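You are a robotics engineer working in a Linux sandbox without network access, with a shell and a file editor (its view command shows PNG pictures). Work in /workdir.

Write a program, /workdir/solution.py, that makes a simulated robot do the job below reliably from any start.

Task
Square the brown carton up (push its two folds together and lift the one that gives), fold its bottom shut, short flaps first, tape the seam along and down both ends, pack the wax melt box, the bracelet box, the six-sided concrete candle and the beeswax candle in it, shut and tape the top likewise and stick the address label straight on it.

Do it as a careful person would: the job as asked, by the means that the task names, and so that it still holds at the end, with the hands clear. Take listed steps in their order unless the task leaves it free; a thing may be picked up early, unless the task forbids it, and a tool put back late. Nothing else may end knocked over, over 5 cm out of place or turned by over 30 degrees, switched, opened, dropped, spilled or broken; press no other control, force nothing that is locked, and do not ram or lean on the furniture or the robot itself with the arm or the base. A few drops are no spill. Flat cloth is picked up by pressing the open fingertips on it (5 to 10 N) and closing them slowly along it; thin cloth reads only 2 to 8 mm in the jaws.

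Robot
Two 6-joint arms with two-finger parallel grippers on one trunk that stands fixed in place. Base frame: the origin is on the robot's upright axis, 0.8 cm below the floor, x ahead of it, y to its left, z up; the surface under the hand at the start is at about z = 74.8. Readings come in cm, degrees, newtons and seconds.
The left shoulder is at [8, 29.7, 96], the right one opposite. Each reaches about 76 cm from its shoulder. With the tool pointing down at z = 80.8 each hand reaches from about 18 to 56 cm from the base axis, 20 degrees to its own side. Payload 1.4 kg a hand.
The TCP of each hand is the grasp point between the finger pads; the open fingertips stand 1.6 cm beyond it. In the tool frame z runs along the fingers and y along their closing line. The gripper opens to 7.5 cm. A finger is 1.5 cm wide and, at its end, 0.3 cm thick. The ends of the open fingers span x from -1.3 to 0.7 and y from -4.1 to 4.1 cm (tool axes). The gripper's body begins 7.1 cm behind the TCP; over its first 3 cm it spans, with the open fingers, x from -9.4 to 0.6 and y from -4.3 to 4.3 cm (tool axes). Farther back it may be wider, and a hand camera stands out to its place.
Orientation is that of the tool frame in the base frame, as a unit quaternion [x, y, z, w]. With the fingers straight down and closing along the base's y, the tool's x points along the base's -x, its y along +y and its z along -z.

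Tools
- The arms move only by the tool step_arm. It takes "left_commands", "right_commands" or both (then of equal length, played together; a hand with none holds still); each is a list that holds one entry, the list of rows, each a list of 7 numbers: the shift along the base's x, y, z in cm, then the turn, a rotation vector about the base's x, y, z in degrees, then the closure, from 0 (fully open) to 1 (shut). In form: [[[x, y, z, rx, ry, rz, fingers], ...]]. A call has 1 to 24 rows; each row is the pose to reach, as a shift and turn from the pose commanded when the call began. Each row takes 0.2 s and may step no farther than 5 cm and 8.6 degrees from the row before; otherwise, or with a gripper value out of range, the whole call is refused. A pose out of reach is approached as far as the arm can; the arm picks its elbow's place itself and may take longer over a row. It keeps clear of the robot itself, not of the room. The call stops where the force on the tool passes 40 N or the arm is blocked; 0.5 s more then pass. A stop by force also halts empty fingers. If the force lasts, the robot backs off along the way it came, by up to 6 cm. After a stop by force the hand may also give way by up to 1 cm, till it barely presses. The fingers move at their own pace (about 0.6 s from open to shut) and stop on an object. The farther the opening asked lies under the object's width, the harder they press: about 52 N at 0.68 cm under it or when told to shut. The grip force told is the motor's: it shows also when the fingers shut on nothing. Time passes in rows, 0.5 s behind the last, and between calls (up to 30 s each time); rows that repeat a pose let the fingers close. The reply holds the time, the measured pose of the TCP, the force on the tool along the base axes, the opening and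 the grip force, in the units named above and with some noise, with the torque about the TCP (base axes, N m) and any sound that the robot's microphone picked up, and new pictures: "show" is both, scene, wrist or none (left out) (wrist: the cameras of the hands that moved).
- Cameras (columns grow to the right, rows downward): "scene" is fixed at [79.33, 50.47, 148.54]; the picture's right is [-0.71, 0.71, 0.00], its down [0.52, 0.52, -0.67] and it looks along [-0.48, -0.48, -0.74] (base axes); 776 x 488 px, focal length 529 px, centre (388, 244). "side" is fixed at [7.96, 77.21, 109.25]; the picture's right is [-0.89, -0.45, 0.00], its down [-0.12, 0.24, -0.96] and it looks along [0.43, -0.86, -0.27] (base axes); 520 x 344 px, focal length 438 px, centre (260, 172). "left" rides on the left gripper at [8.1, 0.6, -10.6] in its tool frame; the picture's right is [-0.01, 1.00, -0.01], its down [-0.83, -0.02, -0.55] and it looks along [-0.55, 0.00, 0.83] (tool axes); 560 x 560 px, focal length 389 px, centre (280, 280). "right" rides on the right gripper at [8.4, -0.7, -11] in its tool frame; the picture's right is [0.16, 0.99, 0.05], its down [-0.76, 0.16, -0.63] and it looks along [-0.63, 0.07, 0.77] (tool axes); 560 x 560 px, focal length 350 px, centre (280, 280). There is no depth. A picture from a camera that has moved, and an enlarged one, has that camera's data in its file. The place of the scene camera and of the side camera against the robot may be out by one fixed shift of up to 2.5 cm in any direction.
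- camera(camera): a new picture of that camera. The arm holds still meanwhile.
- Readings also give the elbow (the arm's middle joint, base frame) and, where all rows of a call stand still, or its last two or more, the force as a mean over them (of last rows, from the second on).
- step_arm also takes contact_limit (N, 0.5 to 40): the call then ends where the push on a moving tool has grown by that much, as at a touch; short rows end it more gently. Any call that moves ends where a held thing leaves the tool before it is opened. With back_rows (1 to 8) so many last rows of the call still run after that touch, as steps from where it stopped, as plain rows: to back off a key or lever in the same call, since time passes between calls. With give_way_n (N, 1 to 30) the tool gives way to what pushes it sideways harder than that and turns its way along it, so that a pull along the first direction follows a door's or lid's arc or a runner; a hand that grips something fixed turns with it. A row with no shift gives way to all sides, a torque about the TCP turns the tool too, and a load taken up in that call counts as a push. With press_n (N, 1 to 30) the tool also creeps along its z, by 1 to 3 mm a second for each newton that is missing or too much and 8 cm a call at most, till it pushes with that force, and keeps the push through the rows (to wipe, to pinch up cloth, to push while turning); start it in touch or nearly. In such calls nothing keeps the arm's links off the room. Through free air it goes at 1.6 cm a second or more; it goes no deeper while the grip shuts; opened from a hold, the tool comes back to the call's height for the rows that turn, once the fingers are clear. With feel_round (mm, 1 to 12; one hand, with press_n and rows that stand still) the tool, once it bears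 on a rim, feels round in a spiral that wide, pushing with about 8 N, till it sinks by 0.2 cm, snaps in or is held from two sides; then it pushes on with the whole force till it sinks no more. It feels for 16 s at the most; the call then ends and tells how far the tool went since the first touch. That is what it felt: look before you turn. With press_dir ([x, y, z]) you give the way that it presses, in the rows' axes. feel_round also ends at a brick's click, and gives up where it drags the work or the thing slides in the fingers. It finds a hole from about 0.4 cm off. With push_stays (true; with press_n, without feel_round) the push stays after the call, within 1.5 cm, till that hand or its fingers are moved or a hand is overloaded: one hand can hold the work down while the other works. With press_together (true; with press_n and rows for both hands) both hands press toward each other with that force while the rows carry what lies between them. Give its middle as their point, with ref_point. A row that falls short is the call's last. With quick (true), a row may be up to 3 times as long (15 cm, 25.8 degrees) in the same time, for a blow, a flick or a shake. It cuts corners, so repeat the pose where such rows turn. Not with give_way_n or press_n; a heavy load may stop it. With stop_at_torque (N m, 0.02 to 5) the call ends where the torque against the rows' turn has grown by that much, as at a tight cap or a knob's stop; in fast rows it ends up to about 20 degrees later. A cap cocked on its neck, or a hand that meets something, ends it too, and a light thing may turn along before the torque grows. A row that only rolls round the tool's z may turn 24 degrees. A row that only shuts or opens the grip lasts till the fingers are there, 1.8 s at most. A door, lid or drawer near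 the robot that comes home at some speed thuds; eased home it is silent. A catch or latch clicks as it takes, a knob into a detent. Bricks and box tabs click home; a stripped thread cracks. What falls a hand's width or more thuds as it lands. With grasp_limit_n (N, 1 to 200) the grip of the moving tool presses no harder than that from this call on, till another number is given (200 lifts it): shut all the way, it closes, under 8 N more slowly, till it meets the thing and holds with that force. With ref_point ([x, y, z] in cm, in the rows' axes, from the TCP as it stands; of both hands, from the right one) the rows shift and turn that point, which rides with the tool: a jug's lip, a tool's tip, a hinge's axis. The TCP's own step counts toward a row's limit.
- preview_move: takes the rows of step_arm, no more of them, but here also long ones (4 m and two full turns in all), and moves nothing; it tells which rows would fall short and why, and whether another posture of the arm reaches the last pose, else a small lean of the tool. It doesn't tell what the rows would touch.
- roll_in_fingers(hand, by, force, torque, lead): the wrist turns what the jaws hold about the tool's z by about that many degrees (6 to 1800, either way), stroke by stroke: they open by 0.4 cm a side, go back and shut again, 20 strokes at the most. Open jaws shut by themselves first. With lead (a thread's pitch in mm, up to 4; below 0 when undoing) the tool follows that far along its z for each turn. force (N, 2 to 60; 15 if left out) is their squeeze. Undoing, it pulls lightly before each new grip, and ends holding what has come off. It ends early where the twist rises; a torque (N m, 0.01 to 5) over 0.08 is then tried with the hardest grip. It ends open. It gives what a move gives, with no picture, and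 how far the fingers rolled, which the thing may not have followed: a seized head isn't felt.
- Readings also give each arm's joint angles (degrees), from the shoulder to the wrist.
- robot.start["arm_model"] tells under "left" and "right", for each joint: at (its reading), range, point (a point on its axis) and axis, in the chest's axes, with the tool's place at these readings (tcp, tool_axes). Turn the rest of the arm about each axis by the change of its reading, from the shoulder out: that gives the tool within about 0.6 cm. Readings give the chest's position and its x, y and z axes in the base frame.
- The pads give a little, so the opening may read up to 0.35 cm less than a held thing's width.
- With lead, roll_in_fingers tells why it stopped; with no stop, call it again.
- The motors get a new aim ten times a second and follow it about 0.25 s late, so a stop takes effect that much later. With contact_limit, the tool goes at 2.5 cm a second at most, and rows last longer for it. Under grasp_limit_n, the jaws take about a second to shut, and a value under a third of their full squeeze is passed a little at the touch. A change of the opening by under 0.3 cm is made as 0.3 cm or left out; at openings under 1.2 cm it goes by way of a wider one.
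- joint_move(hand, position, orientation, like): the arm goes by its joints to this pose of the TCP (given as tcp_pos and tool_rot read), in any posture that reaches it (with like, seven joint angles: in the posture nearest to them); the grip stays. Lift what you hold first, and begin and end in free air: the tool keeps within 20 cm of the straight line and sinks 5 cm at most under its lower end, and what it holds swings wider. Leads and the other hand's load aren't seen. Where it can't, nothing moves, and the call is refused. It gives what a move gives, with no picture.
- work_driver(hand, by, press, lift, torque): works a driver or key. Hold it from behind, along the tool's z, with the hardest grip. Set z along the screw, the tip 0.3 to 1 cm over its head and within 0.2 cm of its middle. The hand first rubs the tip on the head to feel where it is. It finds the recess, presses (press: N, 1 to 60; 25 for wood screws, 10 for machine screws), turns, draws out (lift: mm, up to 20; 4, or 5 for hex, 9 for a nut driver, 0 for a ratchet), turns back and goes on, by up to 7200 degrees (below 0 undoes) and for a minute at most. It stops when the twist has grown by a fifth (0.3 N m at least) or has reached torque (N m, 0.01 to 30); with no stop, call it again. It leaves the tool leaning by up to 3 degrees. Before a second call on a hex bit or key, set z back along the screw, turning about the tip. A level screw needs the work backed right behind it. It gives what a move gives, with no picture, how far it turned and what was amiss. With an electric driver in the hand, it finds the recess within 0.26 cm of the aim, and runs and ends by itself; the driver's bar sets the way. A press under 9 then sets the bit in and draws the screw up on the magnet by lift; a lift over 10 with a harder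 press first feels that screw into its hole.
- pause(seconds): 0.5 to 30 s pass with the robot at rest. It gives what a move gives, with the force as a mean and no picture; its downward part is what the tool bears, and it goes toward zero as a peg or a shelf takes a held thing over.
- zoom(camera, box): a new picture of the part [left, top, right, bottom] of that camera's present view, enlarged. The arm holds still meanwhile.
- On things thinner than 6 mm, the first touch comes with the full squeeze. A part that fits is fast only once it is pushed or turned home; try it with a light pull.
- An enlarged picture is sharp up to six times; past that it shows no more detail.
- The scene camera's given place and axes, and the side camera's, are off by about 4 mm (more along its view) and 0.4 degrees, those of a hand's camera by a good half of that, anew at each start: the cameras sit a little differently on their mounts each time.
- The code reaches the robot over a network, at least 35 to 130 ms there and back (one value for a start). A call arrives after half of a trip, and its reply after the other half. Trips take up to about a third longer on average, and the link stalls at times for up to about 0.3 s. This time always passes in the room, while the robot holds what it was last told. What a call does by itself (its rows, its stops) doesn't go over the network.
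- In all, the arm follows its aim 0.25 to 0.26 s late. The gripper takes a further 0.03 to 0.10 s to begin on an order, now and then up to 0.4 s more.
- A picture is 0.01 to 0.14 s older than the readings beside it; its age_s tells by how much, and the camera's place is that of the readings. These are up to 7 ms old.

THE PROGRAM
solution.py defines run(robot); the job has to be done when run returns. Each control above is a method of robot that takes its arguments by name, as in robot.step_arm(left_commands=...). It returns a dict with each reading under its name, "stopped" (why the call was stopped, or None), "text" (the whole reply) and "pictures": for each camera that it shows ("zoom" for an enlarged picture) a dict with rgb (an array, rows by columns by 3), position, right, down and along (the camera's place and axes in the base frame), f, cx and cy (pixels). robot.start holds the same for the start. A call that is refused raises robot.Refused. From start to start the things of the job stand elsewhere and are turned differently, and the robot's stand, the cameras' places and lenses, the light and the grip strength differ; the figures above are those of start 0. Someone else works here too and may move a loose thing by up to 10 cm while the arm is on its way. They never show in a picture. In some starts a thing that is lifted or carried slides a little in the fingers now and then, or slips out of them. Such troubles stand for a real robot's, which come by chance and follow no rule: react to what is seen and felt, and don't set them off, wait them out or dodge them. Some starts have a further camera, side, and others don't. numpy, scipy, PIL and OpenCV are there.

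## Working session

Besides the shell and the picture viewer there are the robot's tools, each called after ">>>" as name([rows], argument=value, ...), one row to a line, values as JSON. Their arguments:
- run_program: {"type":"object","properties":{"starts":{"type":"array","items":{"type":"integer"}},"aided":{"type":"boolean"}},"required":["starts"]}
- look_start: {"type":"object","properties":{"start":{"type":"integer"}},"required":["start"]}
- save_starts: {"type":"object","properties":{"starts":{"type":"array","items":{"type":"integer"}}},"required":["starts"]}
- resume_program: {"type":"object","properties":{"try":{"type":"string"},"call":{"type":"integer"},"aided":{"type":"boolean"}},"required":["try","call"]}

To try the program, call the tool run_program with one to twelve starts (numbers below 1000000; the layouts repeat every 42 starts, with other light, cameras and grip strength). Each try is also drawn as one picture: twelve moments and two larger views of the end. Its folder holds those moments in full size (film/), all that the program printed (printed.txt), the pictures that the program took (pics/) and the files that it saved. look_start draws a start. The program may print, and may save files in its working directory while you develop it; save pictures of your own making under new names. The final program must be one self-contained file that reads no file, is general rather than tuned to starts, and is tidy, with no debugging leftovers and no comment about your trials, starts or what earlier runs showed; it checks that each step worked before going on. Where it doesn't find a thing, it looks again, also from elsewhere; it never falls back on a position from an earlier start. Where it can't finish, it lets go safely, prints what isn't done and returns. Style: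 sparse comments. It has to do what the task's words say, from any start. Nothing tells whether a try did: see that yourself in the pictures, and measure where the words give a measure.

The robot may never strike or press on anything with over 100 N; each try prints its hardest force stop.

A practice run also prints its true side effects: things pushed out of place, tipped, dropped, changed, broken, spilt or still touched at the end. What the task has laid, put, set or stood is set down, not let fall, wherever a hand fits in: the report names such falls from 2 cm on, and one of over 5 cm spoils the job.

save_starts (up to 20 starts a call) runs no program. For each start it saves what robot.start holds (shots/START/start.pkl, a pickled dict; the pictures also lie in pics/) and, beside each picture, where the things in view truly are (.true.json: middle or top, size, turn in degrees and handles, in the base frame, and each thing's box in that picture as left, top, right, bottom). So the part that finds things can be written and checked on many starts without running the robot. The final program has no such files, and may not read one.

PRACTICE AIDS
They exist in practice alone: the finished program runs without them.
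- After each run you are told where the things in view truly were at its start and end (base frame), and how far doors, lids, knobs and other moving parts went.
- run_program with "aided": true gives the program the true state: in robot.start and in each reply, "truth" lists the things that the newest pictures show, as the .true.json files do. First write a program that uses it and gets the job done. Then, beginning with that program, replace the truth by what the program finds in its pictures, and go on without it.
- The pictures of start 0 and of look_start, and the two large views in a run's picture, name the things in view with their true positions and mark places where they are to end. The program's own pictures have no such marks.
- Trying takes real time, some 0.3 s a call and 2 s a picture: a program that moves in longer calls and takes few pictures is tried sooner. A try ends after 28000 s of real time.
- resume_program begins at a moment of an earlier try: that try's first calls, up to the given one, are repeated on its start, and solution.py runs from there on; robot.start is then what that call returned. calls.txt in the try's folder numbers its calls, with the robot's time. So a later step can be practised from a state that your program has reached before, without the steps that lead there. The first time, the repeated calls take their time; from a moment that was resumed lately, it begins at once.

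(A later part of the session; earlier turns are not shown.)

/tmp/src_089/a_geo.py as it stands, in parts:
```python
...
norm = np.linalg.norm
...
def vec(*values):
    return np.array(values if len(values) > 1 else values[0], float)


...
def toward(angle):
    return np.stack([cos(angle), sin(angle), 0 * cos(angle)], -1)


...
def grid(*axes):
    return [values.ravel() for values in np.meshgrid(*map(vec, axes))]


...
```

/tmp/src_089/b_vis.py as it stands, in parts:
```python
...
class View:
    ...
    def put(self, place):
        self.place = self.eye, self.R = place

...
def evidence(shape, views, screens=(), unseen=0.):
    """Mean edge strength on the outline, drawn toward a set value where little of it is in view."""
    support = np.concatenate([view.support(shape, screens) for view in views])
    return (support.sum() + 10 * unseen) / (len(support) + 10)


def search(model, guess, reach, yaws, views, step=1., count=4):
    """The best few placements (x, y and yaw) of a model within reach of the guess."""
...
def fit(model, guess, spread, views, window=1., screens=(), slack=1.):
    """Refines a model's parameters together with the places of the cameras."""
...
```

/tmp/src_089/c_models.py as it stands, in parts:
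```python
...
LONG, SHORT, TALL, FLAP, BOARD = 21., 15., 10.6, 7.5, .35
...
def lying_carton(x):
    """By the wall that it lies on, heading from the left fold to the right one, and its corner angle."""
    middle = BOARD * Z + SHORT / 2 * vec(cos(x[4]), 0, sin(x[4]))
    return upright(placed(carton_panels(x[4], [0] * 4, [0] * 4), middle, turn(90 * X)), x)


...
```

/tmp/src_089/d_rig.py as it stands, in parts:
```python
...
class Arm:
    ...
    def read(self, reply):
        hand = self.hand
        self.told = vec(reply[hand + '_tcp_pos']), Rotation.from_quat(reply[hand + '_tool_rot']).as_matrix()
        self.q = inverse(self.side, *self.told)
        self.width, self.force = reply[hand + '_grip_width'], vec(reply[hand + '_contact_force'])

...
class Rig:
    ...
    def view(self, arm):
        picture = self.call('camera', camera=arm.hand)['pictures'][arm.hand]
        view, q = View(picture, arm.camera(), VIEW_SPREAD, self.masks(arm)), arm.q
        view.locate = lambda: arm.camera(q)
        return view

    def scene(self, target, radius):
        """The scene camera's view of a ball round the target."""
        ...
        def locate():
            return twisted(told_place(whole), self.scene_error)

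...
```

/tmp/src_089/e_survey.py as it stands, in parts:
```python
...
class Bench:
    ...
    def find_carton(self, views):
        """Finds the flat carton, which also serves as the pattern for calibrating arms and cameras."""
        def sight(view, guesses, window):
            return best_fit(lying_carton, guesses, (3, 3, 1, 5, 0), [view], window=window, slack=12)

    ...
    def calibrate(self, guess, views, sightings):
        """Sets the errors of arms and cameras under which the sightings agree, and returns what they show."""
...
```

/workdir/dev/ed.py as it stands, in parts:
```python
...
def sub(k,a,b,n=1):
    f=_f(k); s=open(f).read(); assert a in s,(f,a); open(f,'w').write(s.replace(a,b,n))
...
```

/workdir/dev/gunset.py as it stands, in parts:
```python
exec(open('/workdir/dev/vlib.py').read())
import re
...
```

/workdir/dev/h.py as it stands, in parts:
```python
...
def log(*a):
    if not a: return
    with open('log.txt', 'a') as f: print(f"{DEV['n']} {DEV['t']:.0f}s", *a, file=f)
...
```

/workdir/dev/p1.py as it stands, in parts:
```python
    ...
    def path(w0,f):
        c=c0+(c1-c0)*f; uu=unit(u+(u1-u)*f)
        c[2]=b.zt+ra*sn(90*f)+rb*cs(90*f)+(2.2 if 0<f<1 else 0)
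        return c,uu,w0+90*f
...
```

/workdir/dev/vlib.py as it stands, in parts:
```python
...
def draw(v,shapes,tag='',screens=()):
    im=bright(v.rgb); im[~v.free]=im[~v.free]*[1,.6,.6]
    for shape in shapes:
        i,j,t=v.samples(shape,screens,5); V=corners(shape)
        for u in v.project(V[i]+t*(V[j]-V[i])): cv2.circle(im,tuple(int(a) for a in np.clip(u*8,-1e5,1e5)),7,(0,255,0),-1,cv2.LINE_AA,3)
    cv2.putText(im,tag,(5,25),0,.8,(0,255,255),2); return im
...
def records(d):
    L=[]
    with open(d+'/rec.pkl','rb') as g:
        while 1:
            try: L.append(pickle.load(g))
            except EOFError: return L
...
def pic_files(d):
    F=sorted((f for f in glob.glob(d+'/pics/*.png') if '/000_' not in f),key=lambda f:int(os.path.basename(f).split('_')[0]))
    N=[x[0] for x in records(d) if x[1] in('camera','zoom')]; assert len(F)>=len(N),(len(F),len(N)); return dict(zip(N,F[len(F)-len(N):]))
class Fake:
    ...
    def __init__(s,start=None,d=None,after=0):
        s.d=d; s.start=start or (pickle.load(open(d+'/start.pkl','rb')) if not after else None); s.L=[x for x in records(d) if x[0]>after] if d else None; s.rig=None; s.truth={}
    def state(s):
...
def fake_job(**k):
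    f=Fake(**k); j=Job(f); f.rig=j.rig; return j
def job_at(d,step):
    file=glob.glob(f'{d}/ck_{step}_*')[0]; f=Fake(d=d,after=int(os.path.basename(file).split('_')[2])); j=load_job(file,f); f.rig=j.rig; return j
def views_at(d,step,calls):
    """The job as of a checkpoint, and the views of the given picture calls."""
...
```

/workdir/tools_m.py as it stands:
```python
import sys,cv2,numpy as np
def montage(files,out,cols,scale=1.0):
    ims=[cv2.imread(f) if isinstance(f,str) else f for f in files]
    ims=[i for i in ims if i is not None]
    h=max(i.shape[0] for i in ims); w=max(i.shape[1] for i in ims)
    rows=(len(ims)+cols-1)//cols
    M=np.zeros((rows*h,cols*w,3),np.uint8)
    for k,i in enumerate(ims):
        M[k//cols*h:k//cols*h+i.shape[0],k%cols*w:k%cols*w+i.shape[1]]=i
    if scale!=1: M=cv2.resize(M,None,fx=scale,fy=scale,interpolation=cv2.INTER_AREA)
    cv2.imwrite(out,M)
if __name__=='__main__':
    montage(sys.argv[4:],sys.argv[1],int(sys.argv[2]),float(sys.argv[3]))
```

View /tmp/o.png

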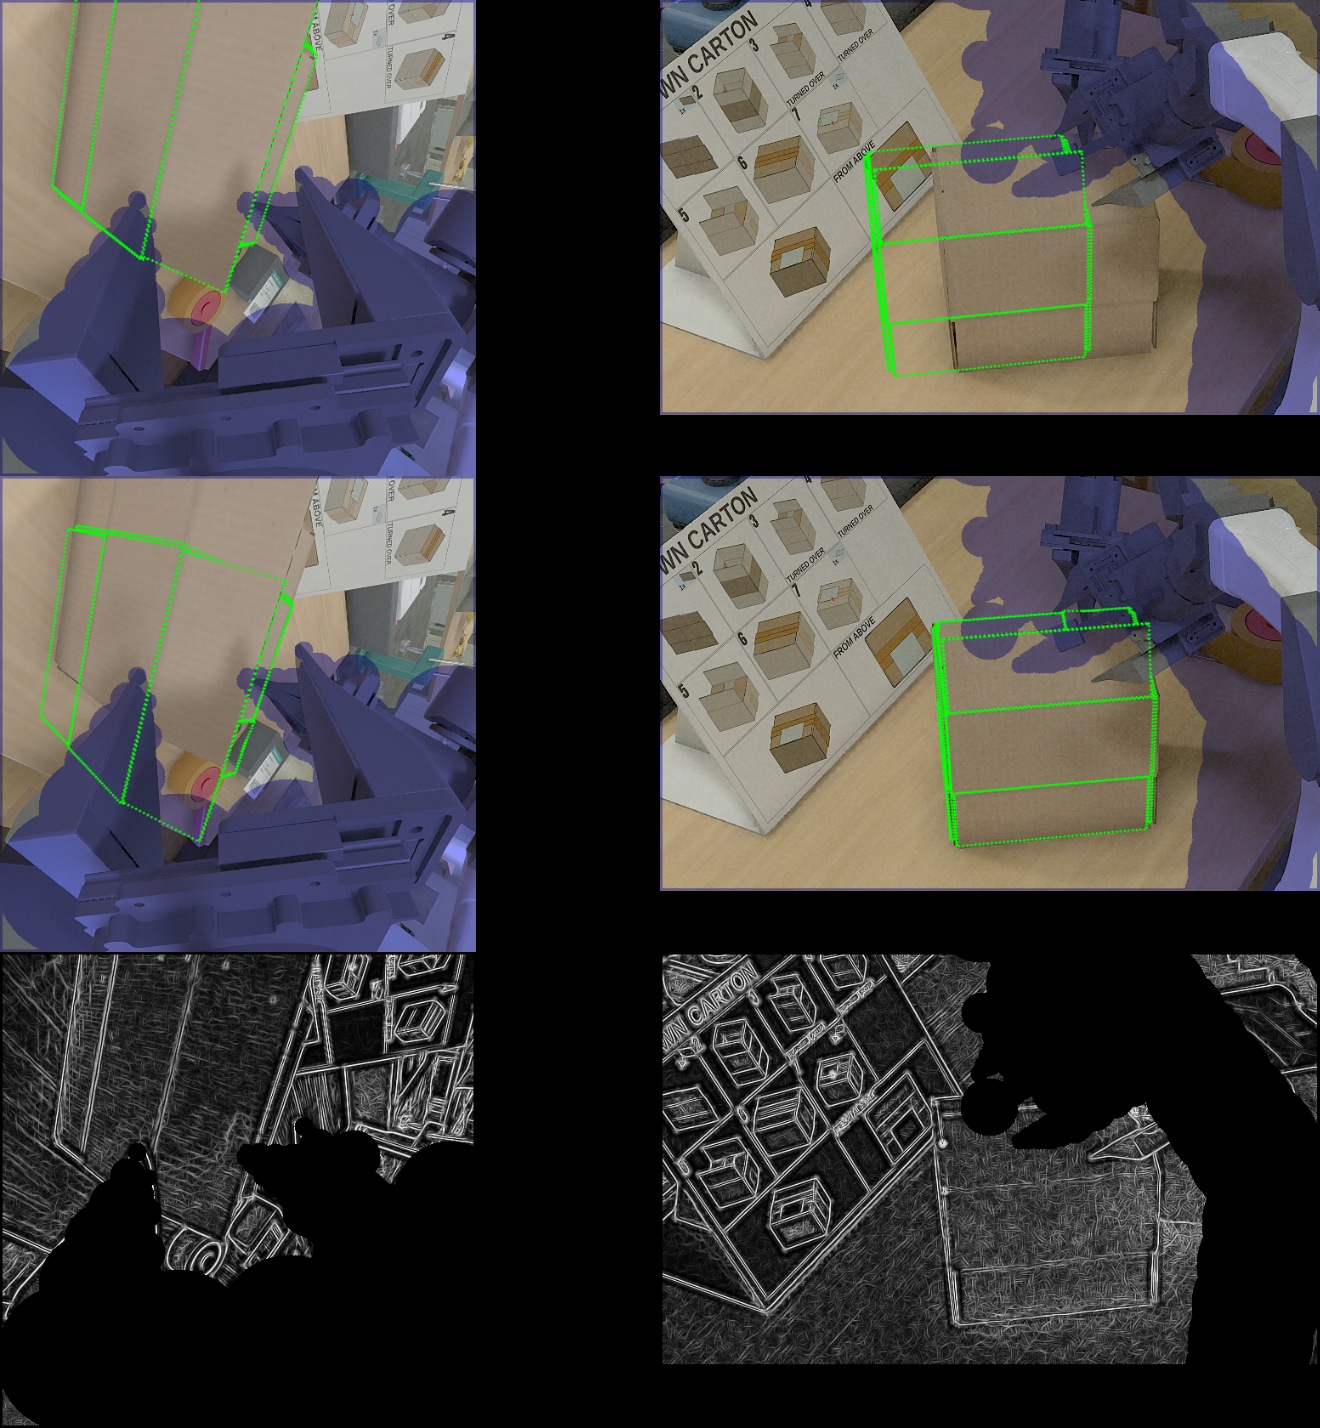

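```bash
cd /workdir && cat src/e_survey.py; grep -n "scene" src/d_rig.py; dev/l.sh 091 140 0 1 200 | grep -v "look:"
```

```text
# ---------------------------------------------------------------- finding things

TABLE_LEVEL = 74.5
SURE = .5
GOODS = (('wax melt box', box_parts, (8.62, 5.27, 2.64), 180),
         ('bracelet box', box_parts, (7.61, 5.58, 3.04), 180),
         ('concrete candle', hex_parts, (5.77, 5., 4.31), 60),
         ('beeswax candle', pillar_parts, (4.21, 4.21, 7.6), 15))


class Thing:
    """A model, its parameters as last seen, how far they may be off, and the turns to try in a search."""

    held, grasp, packed, upset = None, None, None, False

    def __init__(self, name, model, x, spread, yaws):
        self.name, self.model, self.x, self.spread, self.yaws = name, model, vec(x), vec(spread), yaws

    def guesses(self, reach, views, count):
        return search(self.model, self.x, reach, self.yaws, views, self.spread[0], count)

    def see(self, x, views):
        self.x = x

    @property
    def shape(self):
        return self.model(self.x)

    @property
    def middle(self):
        points = corners(self.shape)
        return (points.min(0) + points.max(0)) / 2


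class Carton(Thing):
    def __init__(self, x):
        super().__init__('carton', lying_carton, x, (1.5, 1.5, 0, 5, 0), range(-30, 31, 6))

    def site_of(self, slot):
        return np.concatenate([self.x[:3] + slot[..., :3] @ spin(self.x[3]).T, self.x[3] + slot[..., 3:]], -1)

    def slot_of(self, site):
        return np.r_[(site[:3] - self.x[:3]) @ spin(self.x[3]), site[3:4] - self.x[3]]

    def holds(self, point):
        return bool((abs(self.slot_of(point)[:2]) < (LONG / 2, SHORT / 2)).all())


class Good(Thing):
    """One of the things to pack. Like the gun, it is gripped across its y axis; discs cover it from above."""

    side, squeeze, weight, tilt, foot = 1, 14, 0., -5, 0.
    pivots, play, slack = (0, -12, 12), (.6, .15, .6, 1, 5, 1), .3

    def __init__(self, name, parts, size, period, level):
        super().__init__(name, partial(rigid, parts(*size)), (0, 0, level, 0, 0, 0, 1),
                         (1, 1, 0, 8, 0, 0, .04), range(0, period, 15))
        self.nominal, self.period, self.restaged = vec(size), period, False

    length = property(lambda self: self.nominal[0] * self.x[6])
    width = property(lambda self: self.nominal[1] * self.x[6])
    height = property(lambda self: self.nominal[2] * self.x[6])
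    span = property(lambda self: self.length if self.x[5] else self.width)
    hold = property(lambda self: (.75 * self.height - .3) * Z)
    held_parts = property(lambda self: self.model(np.r_[np.zeros(5), self.x[5:]]))

    def guesses(self, reach, views, count):
        """A candle that has been upset may lie on its side."""
        if not self.upset or self.period == 180:
            return super().guesses(reach, views, count)
        topple = vec(0, 0, self.width / 2, 0, 0, 90, 0)
        standing = self.x - self.x[5] / 90 * topple
        return (search(self.model, standing, reach, self.yaws, views, 1, count)
                + search(self.model, standing + topple, reach, range(0, 360, 15), views, 1, 2 * count))

    def see(self, x, views):
        ways = [x, x + np.r_[self.height * attitude(x)[:, 2], 180, 0, 0, 0]] if x[5] and self.period == 60 else [x]
        self.x = max(ways, key=lambda x: evidence(self.model(x)[-1:], views, self.model(x)[:-1], .5))

    @property
    def discs(self):
        if self.period < 180:
            return vec([(0, 0, self.length / 2)])
        return vec([(end * self.length / 4, 0, .62 * self.width) for end in (-1, 1)])


class Gun(Thing):
    side, squeeze, weight, tilt, foot = -1, 200, 4., 43, 2.9
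    pivots, play, slack = (0, 6, 12), (.3, .3, .2, .5, 2, 2), .6
    held_parts = [*GUN_PARTS[:-1], SIDE_PLATE, HANDLE_END]
    period, span, height, hold = 360, 2., 5.7, vec(-5.1, -1.9, -1.2)
    discs = vec((-14, -1.9, 2), (-10, -1.9, 2.5), (-5, -1.9, 2.5), (3.7, .9, 5.4), (9, -3, 3), (13.5, -4, 2.5))

    def __init__(self, level):
        super().__init__('tape gun', partial(rigid, GUN_PARTS), (0, 0, level + self.foot, 0, 0, 0, 1),
                         (1.5, 1.5, 0, 6, 0, 0, 0), range(-108, 109, 12))


class Bench:
    """What stands where, as the cameras tell it."""

    def __init__(self, robot):
        self.rig = Rig(robot, self.obstacles)
        self.left, self.right = self.rig.arms
        self.level, self.things = TABLE_LEVEL, []
        self.fixed = [cuboid(14, 120, -90, 90, 60, TABLE_LEVEL + 11), cuboid(62, 120, -50, 50, 60, TABLE_LEVEL + 30)]

    def obstacles(self, *but):
        return self.fixed + self.screens(*but)

    def screens(self, *but):
        return [solid for thing in self.things if not thing.held and thing not in but for solid in thing.shape]

    def on_table(self, x, y):
        return vec(x, y, self.level)

    def survey(self):
        rig, views, overviews = self.rig, [], []
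        for arm in rig.arms:
            rig.stand_by(rig.other(arm))
            postures = []
            for distance in (44, 38, 34, 32, 32, 32):
                views.append(rig.look(arm, self.on_table(45, 0), distance, 55, None, postures))
                postures.append(arm.q)
            for x, y in ((52, 24), (42, 48)):
                overviews.append(rig.look(arm, self.on_table(x, y * arm.side), 42, 65))
        rig.stand_by(self.right)
        views.append(rig.scene(self.on_table(47, 0), 26))
        overviews += [rig.scene(self.on_table(47, y), radius) for y, radius in ((34, 28), (-36, 28), (0, 70))]
        self.find_carton(views)
        for view in overviews:
            view.put(view.locate())
        self.find_table([views[0], views[6], *overviews[1::2], overviews[-1]])
        self.gun, self.goods = Gun(self.level), [Good(*good, self.level) for good in GOODS]
        self.feeder = Thing('label', feeder_shape, (0, 0, self.level + 7.5, 0), (1.5, 1.5, .2, 6), range(-96, 97, 12))
        self.find_all(self.right, [self.gun, self.feeder], [*overviews[2:4], overviews[5]], views)
        self.find_all(self.left, self.goods, [views[0], *overviews[:2], overviews[4]], views[1:])
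        self.fixed, self.gun_home = furniture_shape(self.table), self.gun.x[:4].copy()

    def find_table(self, views):
        guesses = search(table_shape, (*self.on_table(26, 0), 0), vec(14, 28), range(-12, 13, 2), views, 2, 8)
        found = best_fit(table_shape, guesses, (3, 3, 0, 3), views, window=2)
        log('table', found.evidence, found.x)
        if found.evidence < .4:
            raise Failed('the table was not found')
        self.table = found.x

    def inset(self, points):
        """How far the points lie inside the free part of the table."""
        local = (points - self.table[:3]) @ spin(self.table[3])
        return np.minimum(22.5 - abs(local[..., 0] - 22.5), TABLE_WIDTH / 2 - abs(local[..., 1]))

    def table_half(self, arm):
        """The middle and the half sizes of the free part on the arm's side."""
        middle = self.on_table(0, 29 * arm.side)
        middle[0] = 22 - (middle - self.table[:3]) @ toward(self.table[3])
        return middle[:2], vec(28, 38)

    def find_all(self, arm, things, views, further=(), areas=()):
        """Searches the areas and then the arm's half of the table, each time looking from elsewhere."""
        missing = list(things)
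        for attempt, (middle, reach) in enumerate([*areas, *[self.table_half(arm)] * 4]):
            if attempt:
                spots = middle + reach * self.rig.random.normal(np.stack(grid((-.45, .45), (-.45, .45)), -1), .1)
                views, further = [self.rig.look(arm, self.on_table(*spot), 36) for spot in spots], views
            found, screens = [], self.screens(*missing)
            for thing in missing:
                thing.x, thing.upset = np.r_[middle, thing.x[2:]], thing.upset or attempt > 1
                for x in thing.guesses(reach, views, 7):
                    best = sorted([*views, *further], key=lambda view: -len(view.support(thing.model(x))))[:5]
                    found.append((fit(thing.model, x, thing.spread, best, thing.spread[0], screens), thing))
            for result, thing in sorted(found, key=lambda item: -item[0].evidence):
                if thing in missing and self.accept(arm, thing, result, views):
                    missing.remove(thing)
                    self.things += [thing] * (thing not in self.things)
            if not missing:
                return
        raise Failed(f'the {missing[0].name} was not found')

    def accept(self, arm, thing, found, views):
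        """Takes the find for the thing; a doubtful one has to stand a second look."""
        if found.evidence < SURE or not self.plausible(thing, found, views):
            return False
        log(thing.name, round(found.evidence, 2), found.x, miss(thing, found.x))
        before = thing.x
        thing.see(found.x, views)
        if found.evidence > SURE + .08 or self.recognise(thing, [self.rig.look(arm, thing.middle)]):
            return True
        thing.x = before
        return False

    def plausible(self, thing, found, views):
        """On the table, not where another thing is seen as well, nor in the carton unless it was put there."""
        middle, carton = corners(thing.model(found.x)[:1]).mean(0), self.carton
        if self.inset(middle) < -5:
            return False
        if thing is not carton and carton.model is standing_carton and carton.holds(middle) != (thing.packed is not None):
            return False
        rivals = [other for other in self.things if other not in (thing, carton) and clearance(middle[None], 0, other.shape) < .5]
        return all(fit(other.model, other.x, other.spread, views).evidence < found.evidence - .15 for other in rivals)

    def recognise(self, thing, views, reach=0):
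        """Updates the thing's place if the views show it there or within reach."""
        guesses = [thing.x, *thing.guesses(reach, views, 3)] if reach else [thing.x]
        spread = thing.spread * (np.arange(len(thing.x)) < 5)
        found = best_fit(thing.model, guesses, spread, views, screens=self.screens(thing))
        log('see', thing.name, round(found.evidence, 2), found.x, miss(thing, found.x))
        if found.evidence < SURE - .05 or not self.plausible(thing, found, views):
            return False
        thing.see(found.x, views)
        return True

    def find(self, arm, thing, distance=28.):
        """Looks at the thing anew, since it may have been moved."""
        views = [self.rig.look(arm, thing.middle, distance), self.rig.scene(thing.middle, 24)]
        if not self.recognise(thing, views, 13):
            self.find_all(arm, [thing], views, areas=[(thing.x[:2], vec(21, 21))] * 3)
        return views[:1]

    def find_carton(self, views):
        """Finds the flat carton, which also serves as the pattern for calibrating arms and cameras."""
        def sight(view, guesses, window):
            return best_fit(lying_carton, guesses, (3, 3, 1, 5, 0), [view], window=window, slack=12)

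        guess, best = vec(*self.on_table(45, 5), -90, FLAT), Fit(0, None, None)
        for view in views[::6] + views[1::3]:
            found = sight(view, search(lying_carton, guess, (21, 28), range(-88, 90, 8), [view], 2, 3), 2)
            best = max(best, found, key=lambda found: found.evidence)
            if best.evidence > .55:
                break
        x = best.x
        sightings = [sight(view, search(lying_carton, x, 7, (-6, 0, 6), [view], 1.5, 2), 1.5) for view in views]
        x = self.calibrate(x, views, sightings)
        reverse = x + vec(*SHORT * toward(x[3]), 180, 0)
        if evidence(lying_carton(reverse), views) > evidence(lying_carton(x), views) + .02:
            x = reverse
        log('rev', evidence(lying_carton(reverse), views), evidence(lying_carton(x), views), vec([s.evidence for s in sightings]))
        x = self.calibrate(x, views, [sight(view, [x], .7) for view in views])
        self.level = x[2]
        self.carton = Carton(x)
        self.things = [self.carton]

    def calibrate(self, guess, views, sightings):
        """Sets the errors of arms and cameras under which the sightings agree, and returns what they show."""
        rig = self.rig

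        def marks(x, place):
            points = upright([vec([-10, -12, 0], [-10, 12, 0], [25, 12, 0], [25, -12, 0], [7, 0, 15])], x)[0]
            return (points - place[0]) @ place[1]

        def residuals(state):
            for arm, error in zip(rig.arms, state[:36].reshape(2, -1) * ARM_ERROR):
                arm.assume(error)
            rig.scene_error = state[36:42] * SCENE_ERROR
            x[:4] = guess[:4] + 10 * state[42:]
            misses = vec([(marks(x, view.locate()) - points).ravel() for view, points in seen]) / .35
            size = dot(misses, misses)[:, None] / 40 + 1e-9
            return np.r_[state, (misses * np.sqrt(np.log1p(size) / size)).ravel()]

        seen = [(view, marks(found.x, found.places[0])) for view, found in zip(views, sightings) if found.evidence > .35]
        if len(seen) < 8:
            raise Failed('the carton was not found')
        x = guess.copy()
        r = residuals(least_squares(residuals, np.zeros(46), ftol=1e-3).x)
        log('calibrated', x, len(seen), norm(r[:42]), norm(r[46:].reshape(-1, 15), axis=1).round(1))
        if norm(r[:42]) > 8:
            raise Failed('the views of the carton do not agree')
        for view in views:
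            view.put(view.locate())
        return x
124:        self.scene_picture, self.scene_error = robot.start['pictures']['scene'], 0 * SCENE_ERROR
271:        """Puts the hand up at its own side, out of the other one's way and of the scene camera's sight."""
272:        swing, eye = arm.side * np.arange(30, 91, 10), told_place(self.scene_picture)[0]
294:    def scene(self, target, radius):
295:        """The scene camera's view of a ball round the target."""
296:        whole = self.scene_picture
299:            return twisted(told_place(whole), self.scene_error)
306:        view = View(self.call('zoom', camera='scene', box=box)['pictures']['zoom'], locate(),
0 0s == 0 survey
1 3s stand_by:797 R[27.3 -42.3 100.7] F[2 0 1] w7.50 m7 C[35.3,4.8,74.8] y-86 t0 w2/- B0,-0,0,- T0,-,0,- 
19 29s stand_by:797 L[6.3 55.4 101.1] F[1 1 0] w7.50 m20 C[35.3,4.8,74.8] y-86 t0 w-/178 B-,-0,-,0 T-,-0,-,- 
36 57s stand_by:797 R[27.4 -42.4 101.] F[3 0 2] w7.50 m14 C[35.3,4.8,74.8] y-86 t0 w-/178 B-,-0,-,0 T-,-0,-,- 
40 57s calibrated [35.46 4.79 74.63 -86.77 2.1] 12 5.739398299228593 [0.9 1.2 1.3 1.2 0.7 1. 0.9 1.6 1.1 1.7 1.2 1.1]
40 57s rev 0.29009801808199026 0.49723140192406545 [0.59 0.59 0.63 0.31 0.49 0.59 0.48 0.43 0.53 0.44 0.48 0.52 0.36]
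40 57s calibrated [35.48 4.77 74.61 -86.84 2.1] 13 5.935150742412214 [0.7 1.2 1.3 1.3 1.2 0.9 1.1 0.7 1.6 1.1 1.8 1.2 0.9]
40 57s table 0.51075846159965 [14.52 -1.69 74.61 -2.57]
40 57s label 0.53 [40.97 -48.63 82.14 -1.34] ERR[-0.3 -0.3 0.] 1
42 69s see label 0.67 [41.32 -48.24 82.14 -1.73] ERR[0. 0.1 0.] 0
50 78s tape gun 0.55 [48.96 -31.3 77.51 -2.61 0. 0. 1.] ERR[0.1 -0.1 0.] -1
52 83s see tape gun 0.68 [48.93 -31.16 77.51 -2.61 0. 0. 1.] ERR[0. 0. 0.] -1
52 83s concrete candle 0.67 [24.32 29.45 74.61 52.26 0. 0. 0.99] ERR[-7.1 -0.3 0.] 0 k1.02
52 83s wax melt box 0.64 [58.36 13.05 74.61 -4.11 0. 0. 0.91] ERR[0.1 -0.4 0.] -1 k0.97
60 100s beeswax candle 0.56 [39.4 43.02 74.61 0.07 0. 0. 0.95] ERR[0. 0. -0.1] -8 k0.98
62 104s see beeswax candle 0.61 [39.46 42.97 74.61 -0.69 0. 0. 0.95] ERR[0.1 -0. -0.1] -9 k0.98
62 104s bracelet box 0.56 [45.67 27.4 74.61 101.08 0. 0. 0.92] ERR[-0.2 -0.1 0.] -1 k1.00
64 106s see bracelet box 0.72 [45.81 27.46 74.61 101.19 0. 0. 0.92] ERR[-0.1 -0. 0.] -1 k1.00
```

```bash
cd /workdir && sed -n 1,135p src/d_rig.py | grep -n "SCENE_ERROR\|ARM_ERROR" ; sed -n 283,312p src/d_rig.py; cat > /tmp/p.py <<'E'
exec(open('/workdir/dev/vlib.py').read())
d='runs/091_start140'
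P=pic_files(d); ks=[k for k in P if k<=40]; print(ks)
j,V=views_at(d,1,[37,38,39,40])
print(j.rig.scene_error)
x=vec(35.48,4.77,74.61,-86.84,2.1)
ims=[draw(V[0],[lying_carton(x)],'calibrated')]
j.rig.scene_error=j.rig.scene_error*0
V[0].put(V[0].locate())
ims.append(draw(V[0],[lying_carton(x)],'as told'))
ims.append(cv2.cvtColor(V[0].edges.max(0),cv2.COLOR_GRAY2BGR))
f=fit(lying_carton,x,(3,3,1,5,0),[V[0]],1.5,slack=12); print(f.evidence,f.x)
V[0].eye,V[0].R=f.places[0]
ims.append(draw(V[0],[lying_carton(f.x)],'fit'))
montage(ims,'/tmp/o.png',2)
E
python3 /tmp/p.py; for f in runs/08[0-9]_start*/log.txt runs/09*_start*/log.txt; do grep -m1 " rev " $f | tr -d '[]' | awk -v f=$f '{print $NF, f}'; done | sort -n | head -12
```

```text
6:ARM_ERROR = vec(.6, .6, .8, 3.2, 2.2, 3., .3, .3, .3, .4, .4, .4, .25, .25, .4, .25, .25, .25)
7:SCENE_ERROR = vec(1.4, 1.4, 1.4, .4, .4, .4)
31:        self.error = 0 * ARM_ERROR
124:        self.scene_picture, self.scene_error = robot.start['pictures']['scene'], 0 * SCENE_ERROR
        for arm in self.arms:
            centres, radii = (values[len(arm.load):] for values in arm.balls())
            result.append((centres, radii * 1.3 + .1 if arm is riding else radii + .6))
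        return result

    def view(self, arm):
        picture = self.call('camera', camera=arm.hand)['pictures'][arm.hand]
        view, q = View(picture, arm.camera(), VIEW_SPREAD, self.masks(arm)), arm.q
        view.locate = lambda: arm.camera(q)
        return view

    def scene(self, target, radius):
        """The scene camera's view of a ball round the target."""
        whole = self.scene_picture

        def locate():
            return twisted(told_place(whole), self.scene_error)

        d = (target - locate()[0]) @ locate()[1]
        size = vec(whole['rgb'].shape[1::-1])
        half = size / 2 * np.clip(2 * radius * whole['f'] / d[2] / size[1], .2, 1)
        middle = np.clip(size / 2 + whole['f'] * d[:2] / d[2], half, size - half)
        box = np.r_[middle - half, middle + half].round().astype(int).tolist()
        view = View(self.call('zoom', camera='scene', box=box)['pictures']['zoom'], locate(),
                    vec(.3, .3, .3, .05, .05, .05), self.masks())
        view.locate = locate
        return view

    def look(self, arm, target, distance=32., slope=55., bearing=None, unlike=()):
        """A hand camera's view of the target, from about that far, that steeply and along that bearing."""
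[3, 5, 7, 10, 12, 14, 16, 18, 21, 23, 25, 27, 29, 31, 33, 35, 37, 38, 39, 40]
[-5.7   1.67  1.91  0.09  0.81 -0.67]
0.5286569087728988 [ 35.81   4.42  74.59 -86.09   2.1 ]
0.36 runs/091_start140/log.txt
0.47 runs/081_start65/log.txt
0.5 runs/089_start119/log.txt
0.51 runs/080_start58/log.txt
0.51 runs/081_start58/log.txt
0.52 runs/082_start30/log.txt
0.52 runs/084_start101/log.txt
0.53 runs/082_start24/log.txt
0.53 runs/082_start86/log.txt
0.54 runs/090_start127/log.txt
0.54 runs/090_start131/log.txt
0.54 runs/091_start121/log.txt
```

View /tmp/o.png

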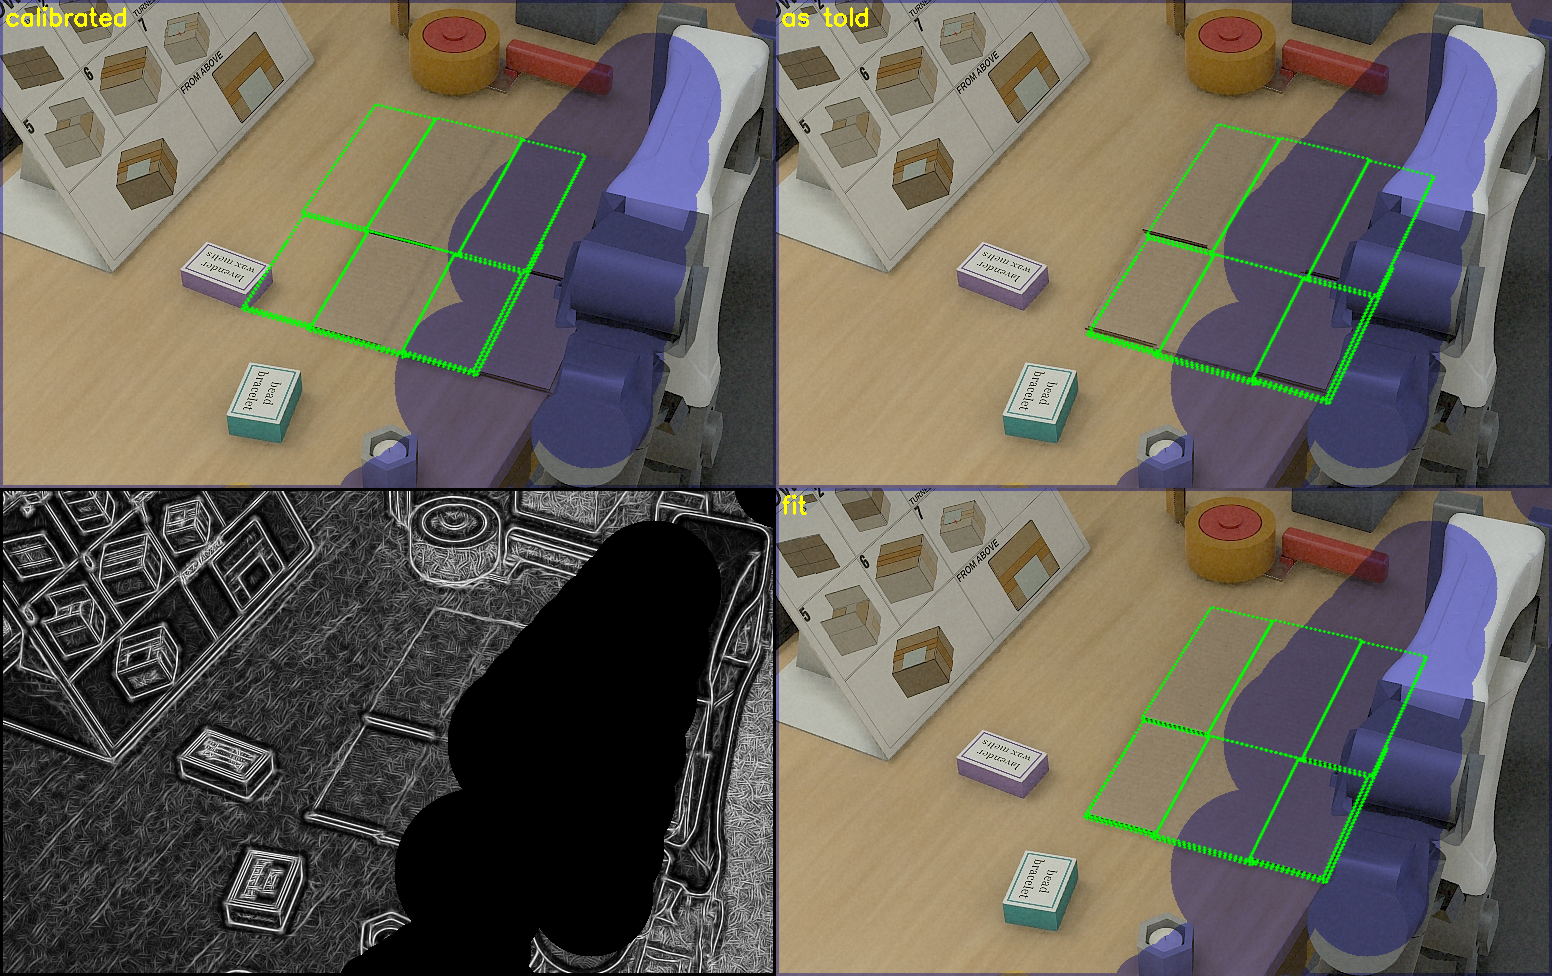

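```bash
cd /workdir && nproc && cat > /tmp/e.py <<'E'
exec(open('/workdir/dev/ed.py').read())
sub('e',"""        x = best.x
        sightings = [sight(view, search(lying_carton, x, 7, (-6, 0, 6), [view], 1.5, 2), 1.5) for view in views]
        x = self.calibrate(x, views, sightings)
        reverse = x + vec(*SHORT * toward(x[3]), 180, 0)
        if evidence(lying_carton(reverse), views) > evidence(lying_carton(x), views) + .02:
            x = reverse
        log('rev', evidence(lying_carton(reverse), views), evidence(lying_carton(x), views), vec([s.evidence for s in sightings]))
        x = self.calibrate(x, views, [sight(view, [x], .7) for view in views])
""","""        *by_hand, scene = views
        sightings = [sight(view, search(lying_carton, best.x, 7, (-6, 0, 6), [view], 1.5, 2), 1.5) for view in by_hand]
        x = self.calibrate(best.x, views, sightings)
        reverse = x + vec(*SHORT * toward(x[3]), 180, 0)
        if evidence(lying_carton(reverse), by_hand) > evidence(lying_carton(x), by_hand) + .02:
            x = reverse
        around = x + np.stack(grid((-2.5, 0, 2.5), (-2.5, 0, 2.5), [0], [0], [0]), -1)
        sightings = [*(sight(view, [x], .7) for view in by_hand), sight(scene, around, 1.5)]
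        log('rev', evidence(lying_carton(reverse), by_hand), evidence(lying_carton(x), by_hand), vec([s.evidence for s in sightings]))
        x = self.calibrate(x, views, sightings)
""")
E
cat dev/ed.py; python3 /tmp/e.py; ls dev; cat dev/h.py | head -90
```

```text
2
import glob
def _f(k): return glob.glob(f'/workdir/src/{k}_*.py')[0] if len(k)==1 else k
def sub(k,a,b,n=1):
    f=_f(k); s=open(f).read(); assert a in s,(f,a); open(f,'w').write(s.replace(a,b,n))
def cut(k,a,b,new):
    """replace from a up to (not including) b; b=None: to the end"""
    f=_f(k); s=open(f).read(); i=s.index(a); j=s.index(b,i+1) if b else len(s); open(f,'w').write(s[:i]+new+s[j:])
b.sh
base0.py
e1.py
e10.py
e11.py
e12.py
e13.py
e14.py
e15.py
e16.py
e17.py
e18.py
e19.py
e2.py
e20.py
e21.py
e22.py
e3.py
e4.py
e5.py
e6.py
e7.py
e8.py
e9.py
ed.py
ends.py
f.sh
flap.py
geo.py
gunhand.py
gunset.py
h.py
kin.py
l.sh
lab.py
lane.py
lay.py
lg.py
m1.py
m2.py
mk.sh
near.py
ortho.py
p1.py
p2.py
p3.py
roll.py
s.sh
s2.sh
slide.py
t.sh
t1.py
t2.py
t3.py
t4.py
t5.py
t6.py
t7.py
t8.py
tabs.py
tidy.py
tr.py
v.py
vlib.py
x1.py
x_fric.py


# ================================================================ dev harness
import pickle, time, traceback, glob, os, sys
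np.set_printoptions(precision=2, suppress=True, linewidth=220)
cv2.setNumThreads(1)
DEV = dict(n=0, truth={}, seen={}, t=0.)
def log(*a):
    if not a: return
    with open('log.txt', 'a') as f: print(f"{DEV['n']} {DEV['t']:.0f}s", *a, file=f)
def flaps():
    T = DEV['truth']; o = ''
    g = lambda n: '%.0f' % T['brown carton ' + n]['now'] if DEV['seen'].get('brown carton ' + n) == DEV['n'] else '-'
    if DEV['seen'].get('brown carton') == DEV['n']: c = T['brown carton']; o = f"C{c['centre']} y{c['yaw']:.0f} t{c['tilt']} "
    return o + 'w' + '/'.join(g(s + ' wall') for s in ('left', 'back')) + ''.join(' ' + k[0].upper() + ','.join(g(f'{s} {k} flap') for s in ('left', 'right', 'front', 'back')) for k in ('bottom', 'top'))
def miss(thing, x):
    n = {'concrete candle': 'six-sided concrete candle', 'tape gun': 'red tape gun', 'label': 'address label', 'carton': 'brown carton'}.get(thing.name, thing.name)
    t = DEV['truth'].get(n)
    if not t: return ''
    old = '' if DEV['seen'][n] == DEV['n'] else '(old)'
    c = vec(t['centre']); mine = corners(thing.model(x)[:1]).mean(0) if hasattr(thing, 'nominal') else x[:3]
    if thing.name == 'carton': mine = min((thing.model(x)[k].mean((0, 1)) for k in (0, 6)), key=lambda m: norm(m - c))
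    return f"ERR{old}{(mine - c).round(1)} {wrap(x[3] - t['yaw'], 30 if 'candle' in n else 90):.0f}" + (f" k{x[6] * thing.nominal[2] / t['size'][2]:.2f}" if hasattr(thing, 'nominal') else '')
def roller_state(j, grasp):
    if not DEV['truth']: return ()
    x = j.carton.x; S = spin(x[3]); o = x[:3] + (rim_height(x) + BOARD) * Z; G = j.right.pose()[1] @ grasp.R.T
    g = DEV['truth']['red tape gun']; hv = vec(g['handles'][0]) - g['centre']; p = 191 - np.degrees(np.arctan2(hv[2], -np.hypot(*hv[:2])))
    true = g['centre'] + spin(g['yaw']) @ turn(p * Y) @ turn(90 * X) @ ROLLER
    c = DEV['truth']['brown carton']; yaw = x[3] + wrap(c['yaw'] - x[3], 180); T = spin(yaw); w = vec(c['centre'])
    oc = w - np.sign((w - x[:3]) @ S[:, 1]) * 7.675 * T[:, 1] + (TALL / 2 + BOARD) * Z
    return ((j.right.point(PAD + (ROLLER - grasp.point) @ grasp.R) - o) @ S).round(1), round(-np.degrees(np.arcsin(G[2, 0]))), 'true', ((true - oc) @ T).round(1), round(p), round(g['yaw'] - yaw), g['tilt'], 'f', push_estimate(j.right, PAD + (ROLLER - grasp.point) @ grasp.R, x[3])
def push_estimate(arm, by, yaw):
    nudged = arm.q + np.degrees(1e-4) * np.eye(6); J = (arm.point(by, nudged) - arm.point(by)) * 1e4
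    tq = (inverse(arm.side, *arm.order[:2]) - arm.q) * JOINT_STIFFNESS
    if arm.weight: m = arm.load.mean(0); tq -= (arm.point(m, nudged) - arm.point(m))[:, 2] * 1e4 * arm.weight
    w = 1 / vec(150, 150, 150, 15, 15, 15)
    return (np.linalg.lstsq(J * w[:, None], tq * w, rcond=None)[0] @ spin(yaw)).round().astype(int)
class Recorder:
    def __init__(s, robot): s.r, s.start, s.Refused = robot, robot.start, robot.Refused
    def __getattr__(s, tool):
        def call(**k):
            r = getattr(s.r, tool)(**k); DEV['n'] += 1; DEV['t'] = r.get('time_s', DEV['t'])
            for t in r.get('truth', []): DEV['truth'][t['name']] = t; DEV['seen'][t['name']] = DEV['n']
            slim = {**r, 'pictures': {c: {a: b for a, b in p.items() if a != 'rgb'} for c, p in r.get('pictures', {}).items()}}
            with open('rec.pkl', 'ab') as f: pickle.dump((DEV['n'], tool, k, slim), f)
            return r
        return call
_move = Rig.move
def logged_move(self, paths, *a, **k):
    fr = [f for f in traceback.extract_stack() if f.name not in ('logged_move', 'travel', 'grip', 'go', 'play')]
    where = f'{fr[-1].name}:{fr[-1].lineno}'; h = len(self.heard)
    try: _move(self, paths, *a, **k)
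    except Failed as e: where += f' !!STOP {e}'; raise
    finally:
        (c1, r1), (c2, r2) = (arm.balls() for arm in self.arms); gap = (cdist(c1, c2) - r2 - r1[:, None]).min()
        log(' ', where, *[f"{arm.hand[0].upper()}{arm.point().round(1)} F{arm.force.round().astype(int)} w{arm.width:.2f} m{min(margin(inverse(arm.side, *o[:2])) for o in paths[arm]):.0f}" for arm in paths], f'gap{gap:.1f}' if gap < 3 else '', flaps(), self.heard[h:])
Rig.move = logged_move
class Saver(pickle.Pickler):
    def persistent_id(s, o):
        if isinstance(o, Recorder): return 'robot'
        if callable(o) and globals().get(getattr(o, '__name__', '')) is o: return o.__name__
def load_job(file, robot):
    class Loader(pickle.Unpickler):
        def persistent_load(s, n): return robot if n == 'robot' else globals()[n]
    job, dev = Loader(open(file, 'rb')).load(); DEV.update(dev); job.rig.attempt = 0; job.carton.__class__ = Carton; [vars(a).setdefault('idle', False) for a in job.rig.arms]; return job
def run(robot):
    robot = Recorder(robot); first = 0; t0 = robot.start['time_s']
    if t0 > 1:
        for file in sorted(glob.glob('/workdir/runs/*/ck_*.pkl'), key=os.path.getmtime, reverse=True):
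            _, k, n, t, x = os.path.basename(file)[:-4].split('_')
            if abs(float(t) - t0) < .3 and abs(float(x) - robot.start['left_tcp_pos'][0]) < .3: break
        else: raise SystemExit('no checkpoint at %s' % t0)
        job, first = load_job(file, robot), int(k)
    else: job = Job(robot); pickle.dump(robot.start, open('start.pkl', 'wb'))
    for k, (step, _) in list(enumerate(Job.STEPS))[first:LAST + 1]:
        log('==', k, step)
        try: job.do(step) if hasattr(job, 'do') else getattr(job, step)()
        except Exception as e:
            log(traceback.format_exc()); print('FAILED', k, step, repr(e)[:200]); job.give_up(); break
        job.rig.wait(.5)
        Saver(open(f"ck_{k + 1}_{DEV['n']}_{DEV['t']:.2f}_{job.left.told[0][0]:.2f}.pkl", 'wb')).dump((job, DEV))
    import resource
    print('cpu %.0f s, %.0f MB' % (time.process_time(), resource.getrusage(0).ru_maxrss / 1e3))
```

```bash
cd /workdir && cat > /tmp/cal.py <<'E'
exec(open('/workdir/dev/vlib.py').read())
L=[]
def log(*a): L.append(a)
ds=sorted(glob.glob('runs/08[1-9]_start*')+glob.glob('runs/09*_start*'),reverse=True)[int(sys.argv[1])::2]
for d in ds:
    if not glob.glob(d+'/ck_1_*') or not os.path.exists(d+'/start.pkl'): continue
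    try:
        R=records(d); j=fake_job(d=d); V=[]; t=time.process_time()
        for n,tool,k,x in R:
            if tool in('camera','zoom'):
                j.rig.robot.L=[r for r in R if r[0]>=n]
                V.append(j.rig.scene(vec(45,0,80),20) if tool=='zoom' else j.rig.view(getattr(j,k['camera'])) if len(V)%8<6 else None)
                if tool=='zoom': break
            for a in j.rig.arms:
                if a.hand+'_tcp_pos' in x: a.read(x)
        L.clear(); j.find_carton([v for v in V if v]); old=job_at(d,1)
        print(d[5:],j.rig.scene_error[:3].round(1),'diff %.1f'%norm((j.rig.scene_error-old.rig.scene_error)[:3]),'x %.1f'%norm(j.carton.x-old.carton.x),'ev %.2f'%L[1][3][-1],'rev %.2f %.2f'%L[1][1:3],'n %.1f'%L[2][3],flush=True)
    except Exception as e: print(d,repr(e)[:80])
E
(OMP_NUM_THREADS=1 timeout 560 python3 /tmp/cal.py 0 > /tmp/c0.txt &  OMP_NUM_THREADS=1 timeout 560 python3 /tmp/cal.py 1 > /tmp/c1.txt; wait); cat /tmp/c0.txt /tmp/c1.txt | wc -l; cat /tmp/c0.txt /tmp/c1.txt | grep -v "diff 0.[0-3] x 0.[0-3]"; cat /tmp/c0.txt /tmp/c1.txt | sed 's/.*ev \(0...\) rev/\1/' | sort -n | head -4
```

```text
94
089_start118 [ 0.5  0.8 -0.2] diff 1.1 x 0.2 ev 0.66 rev 0.35 0.59 n 3.1
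084_start97 [-0.1  2.3 -0.7] diff 0.4 x 0.0 ev 0.61 rev 0.27 0.52 n 2.6
082_start89 [-1.1  0.1  0.3] diff 0.5 x 0.6 ev 0.59 rev 0.28 0.52 n 2.8
082_start87 [ 0.8 -0.8  0.7] diff 0.4 x 0.5 ev 0.59 rev 0.37 0.60 n 4.0
082_start31 [-1.4 -0.3 -0.2] diff 0.4 x 0.5 ev 0.67 rev 0.38 0.66 n 3.1
082_start27 [ 1.5 -0.6  0. ] diff 2.0 x 2.4 ev 0.64 rev 0.29 0.48 n 4.5
081_start85 [-1.3  0.4 -0.2] diff 0.6 x 0.6 ev 0.66 rev 0.34 0.59 n 2.9
081_start65 [-1.6 -1.3  0.4] diff 0.6 x 0.6 ev 0.47 rev 0.24 0.45 n 3.4
081_start59 [1.2 0.4 0.1] diff 1.3 x 1.4 ev 0.59 rev 0.26 0.52 n 3.9
091_start140 [-0.4  0.6  0.1] diff 5.6 x 0.5 ev 0.52 rev 0.30 0.51 n 2.8
082_start86 [ 1.6  1.4 -0.7] diff 0.4 x 0.5 ev 0.53 rev 0.30 0.51 n 3.3
082_start30 [0.1 0.9 0.1] diff 0.9 x 0.5 ev 0.61 rev 0.28 0.54 n 2.7
082_start28 [-2.2  0.9 -0.3] diff 0.6 x 0.5 ev 0.59 rev 0.33 0.59 n 3.5
082_start26 [-0.8  1.1 -0.9] diff 0.3 x 0.4 ev 0.66 rev 0.38 0.64 n 2.9
082_start24 [ 0.6 -0.3 -1.2] diff 0.7 x 0.9 ev 0.54 rev 0.35 0.59 n 3.1
081_start64 [-1.1 -1.1 -0. ] diff 0.9 x 1.0 ev 0.61 rev 0.38 0.61 n 4.8
081_start62 [-0.2 -1.8 -0.4] diff 0.6 x 0.8 ev 0.62 rev 0.30 0.53 n 3.4
081_start58 [ 0.3  1.  -0.7] diff 0.9 x 1.2 ev 0.52 rev 0.34 0.62 n 3.8
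0.47 0.24 0.45 n 3.4
0.50 0.35 0.55 n 3.3
0.52 0.30 0.51 n 2.8
0.52 0.30 0.56 n 4.1
```

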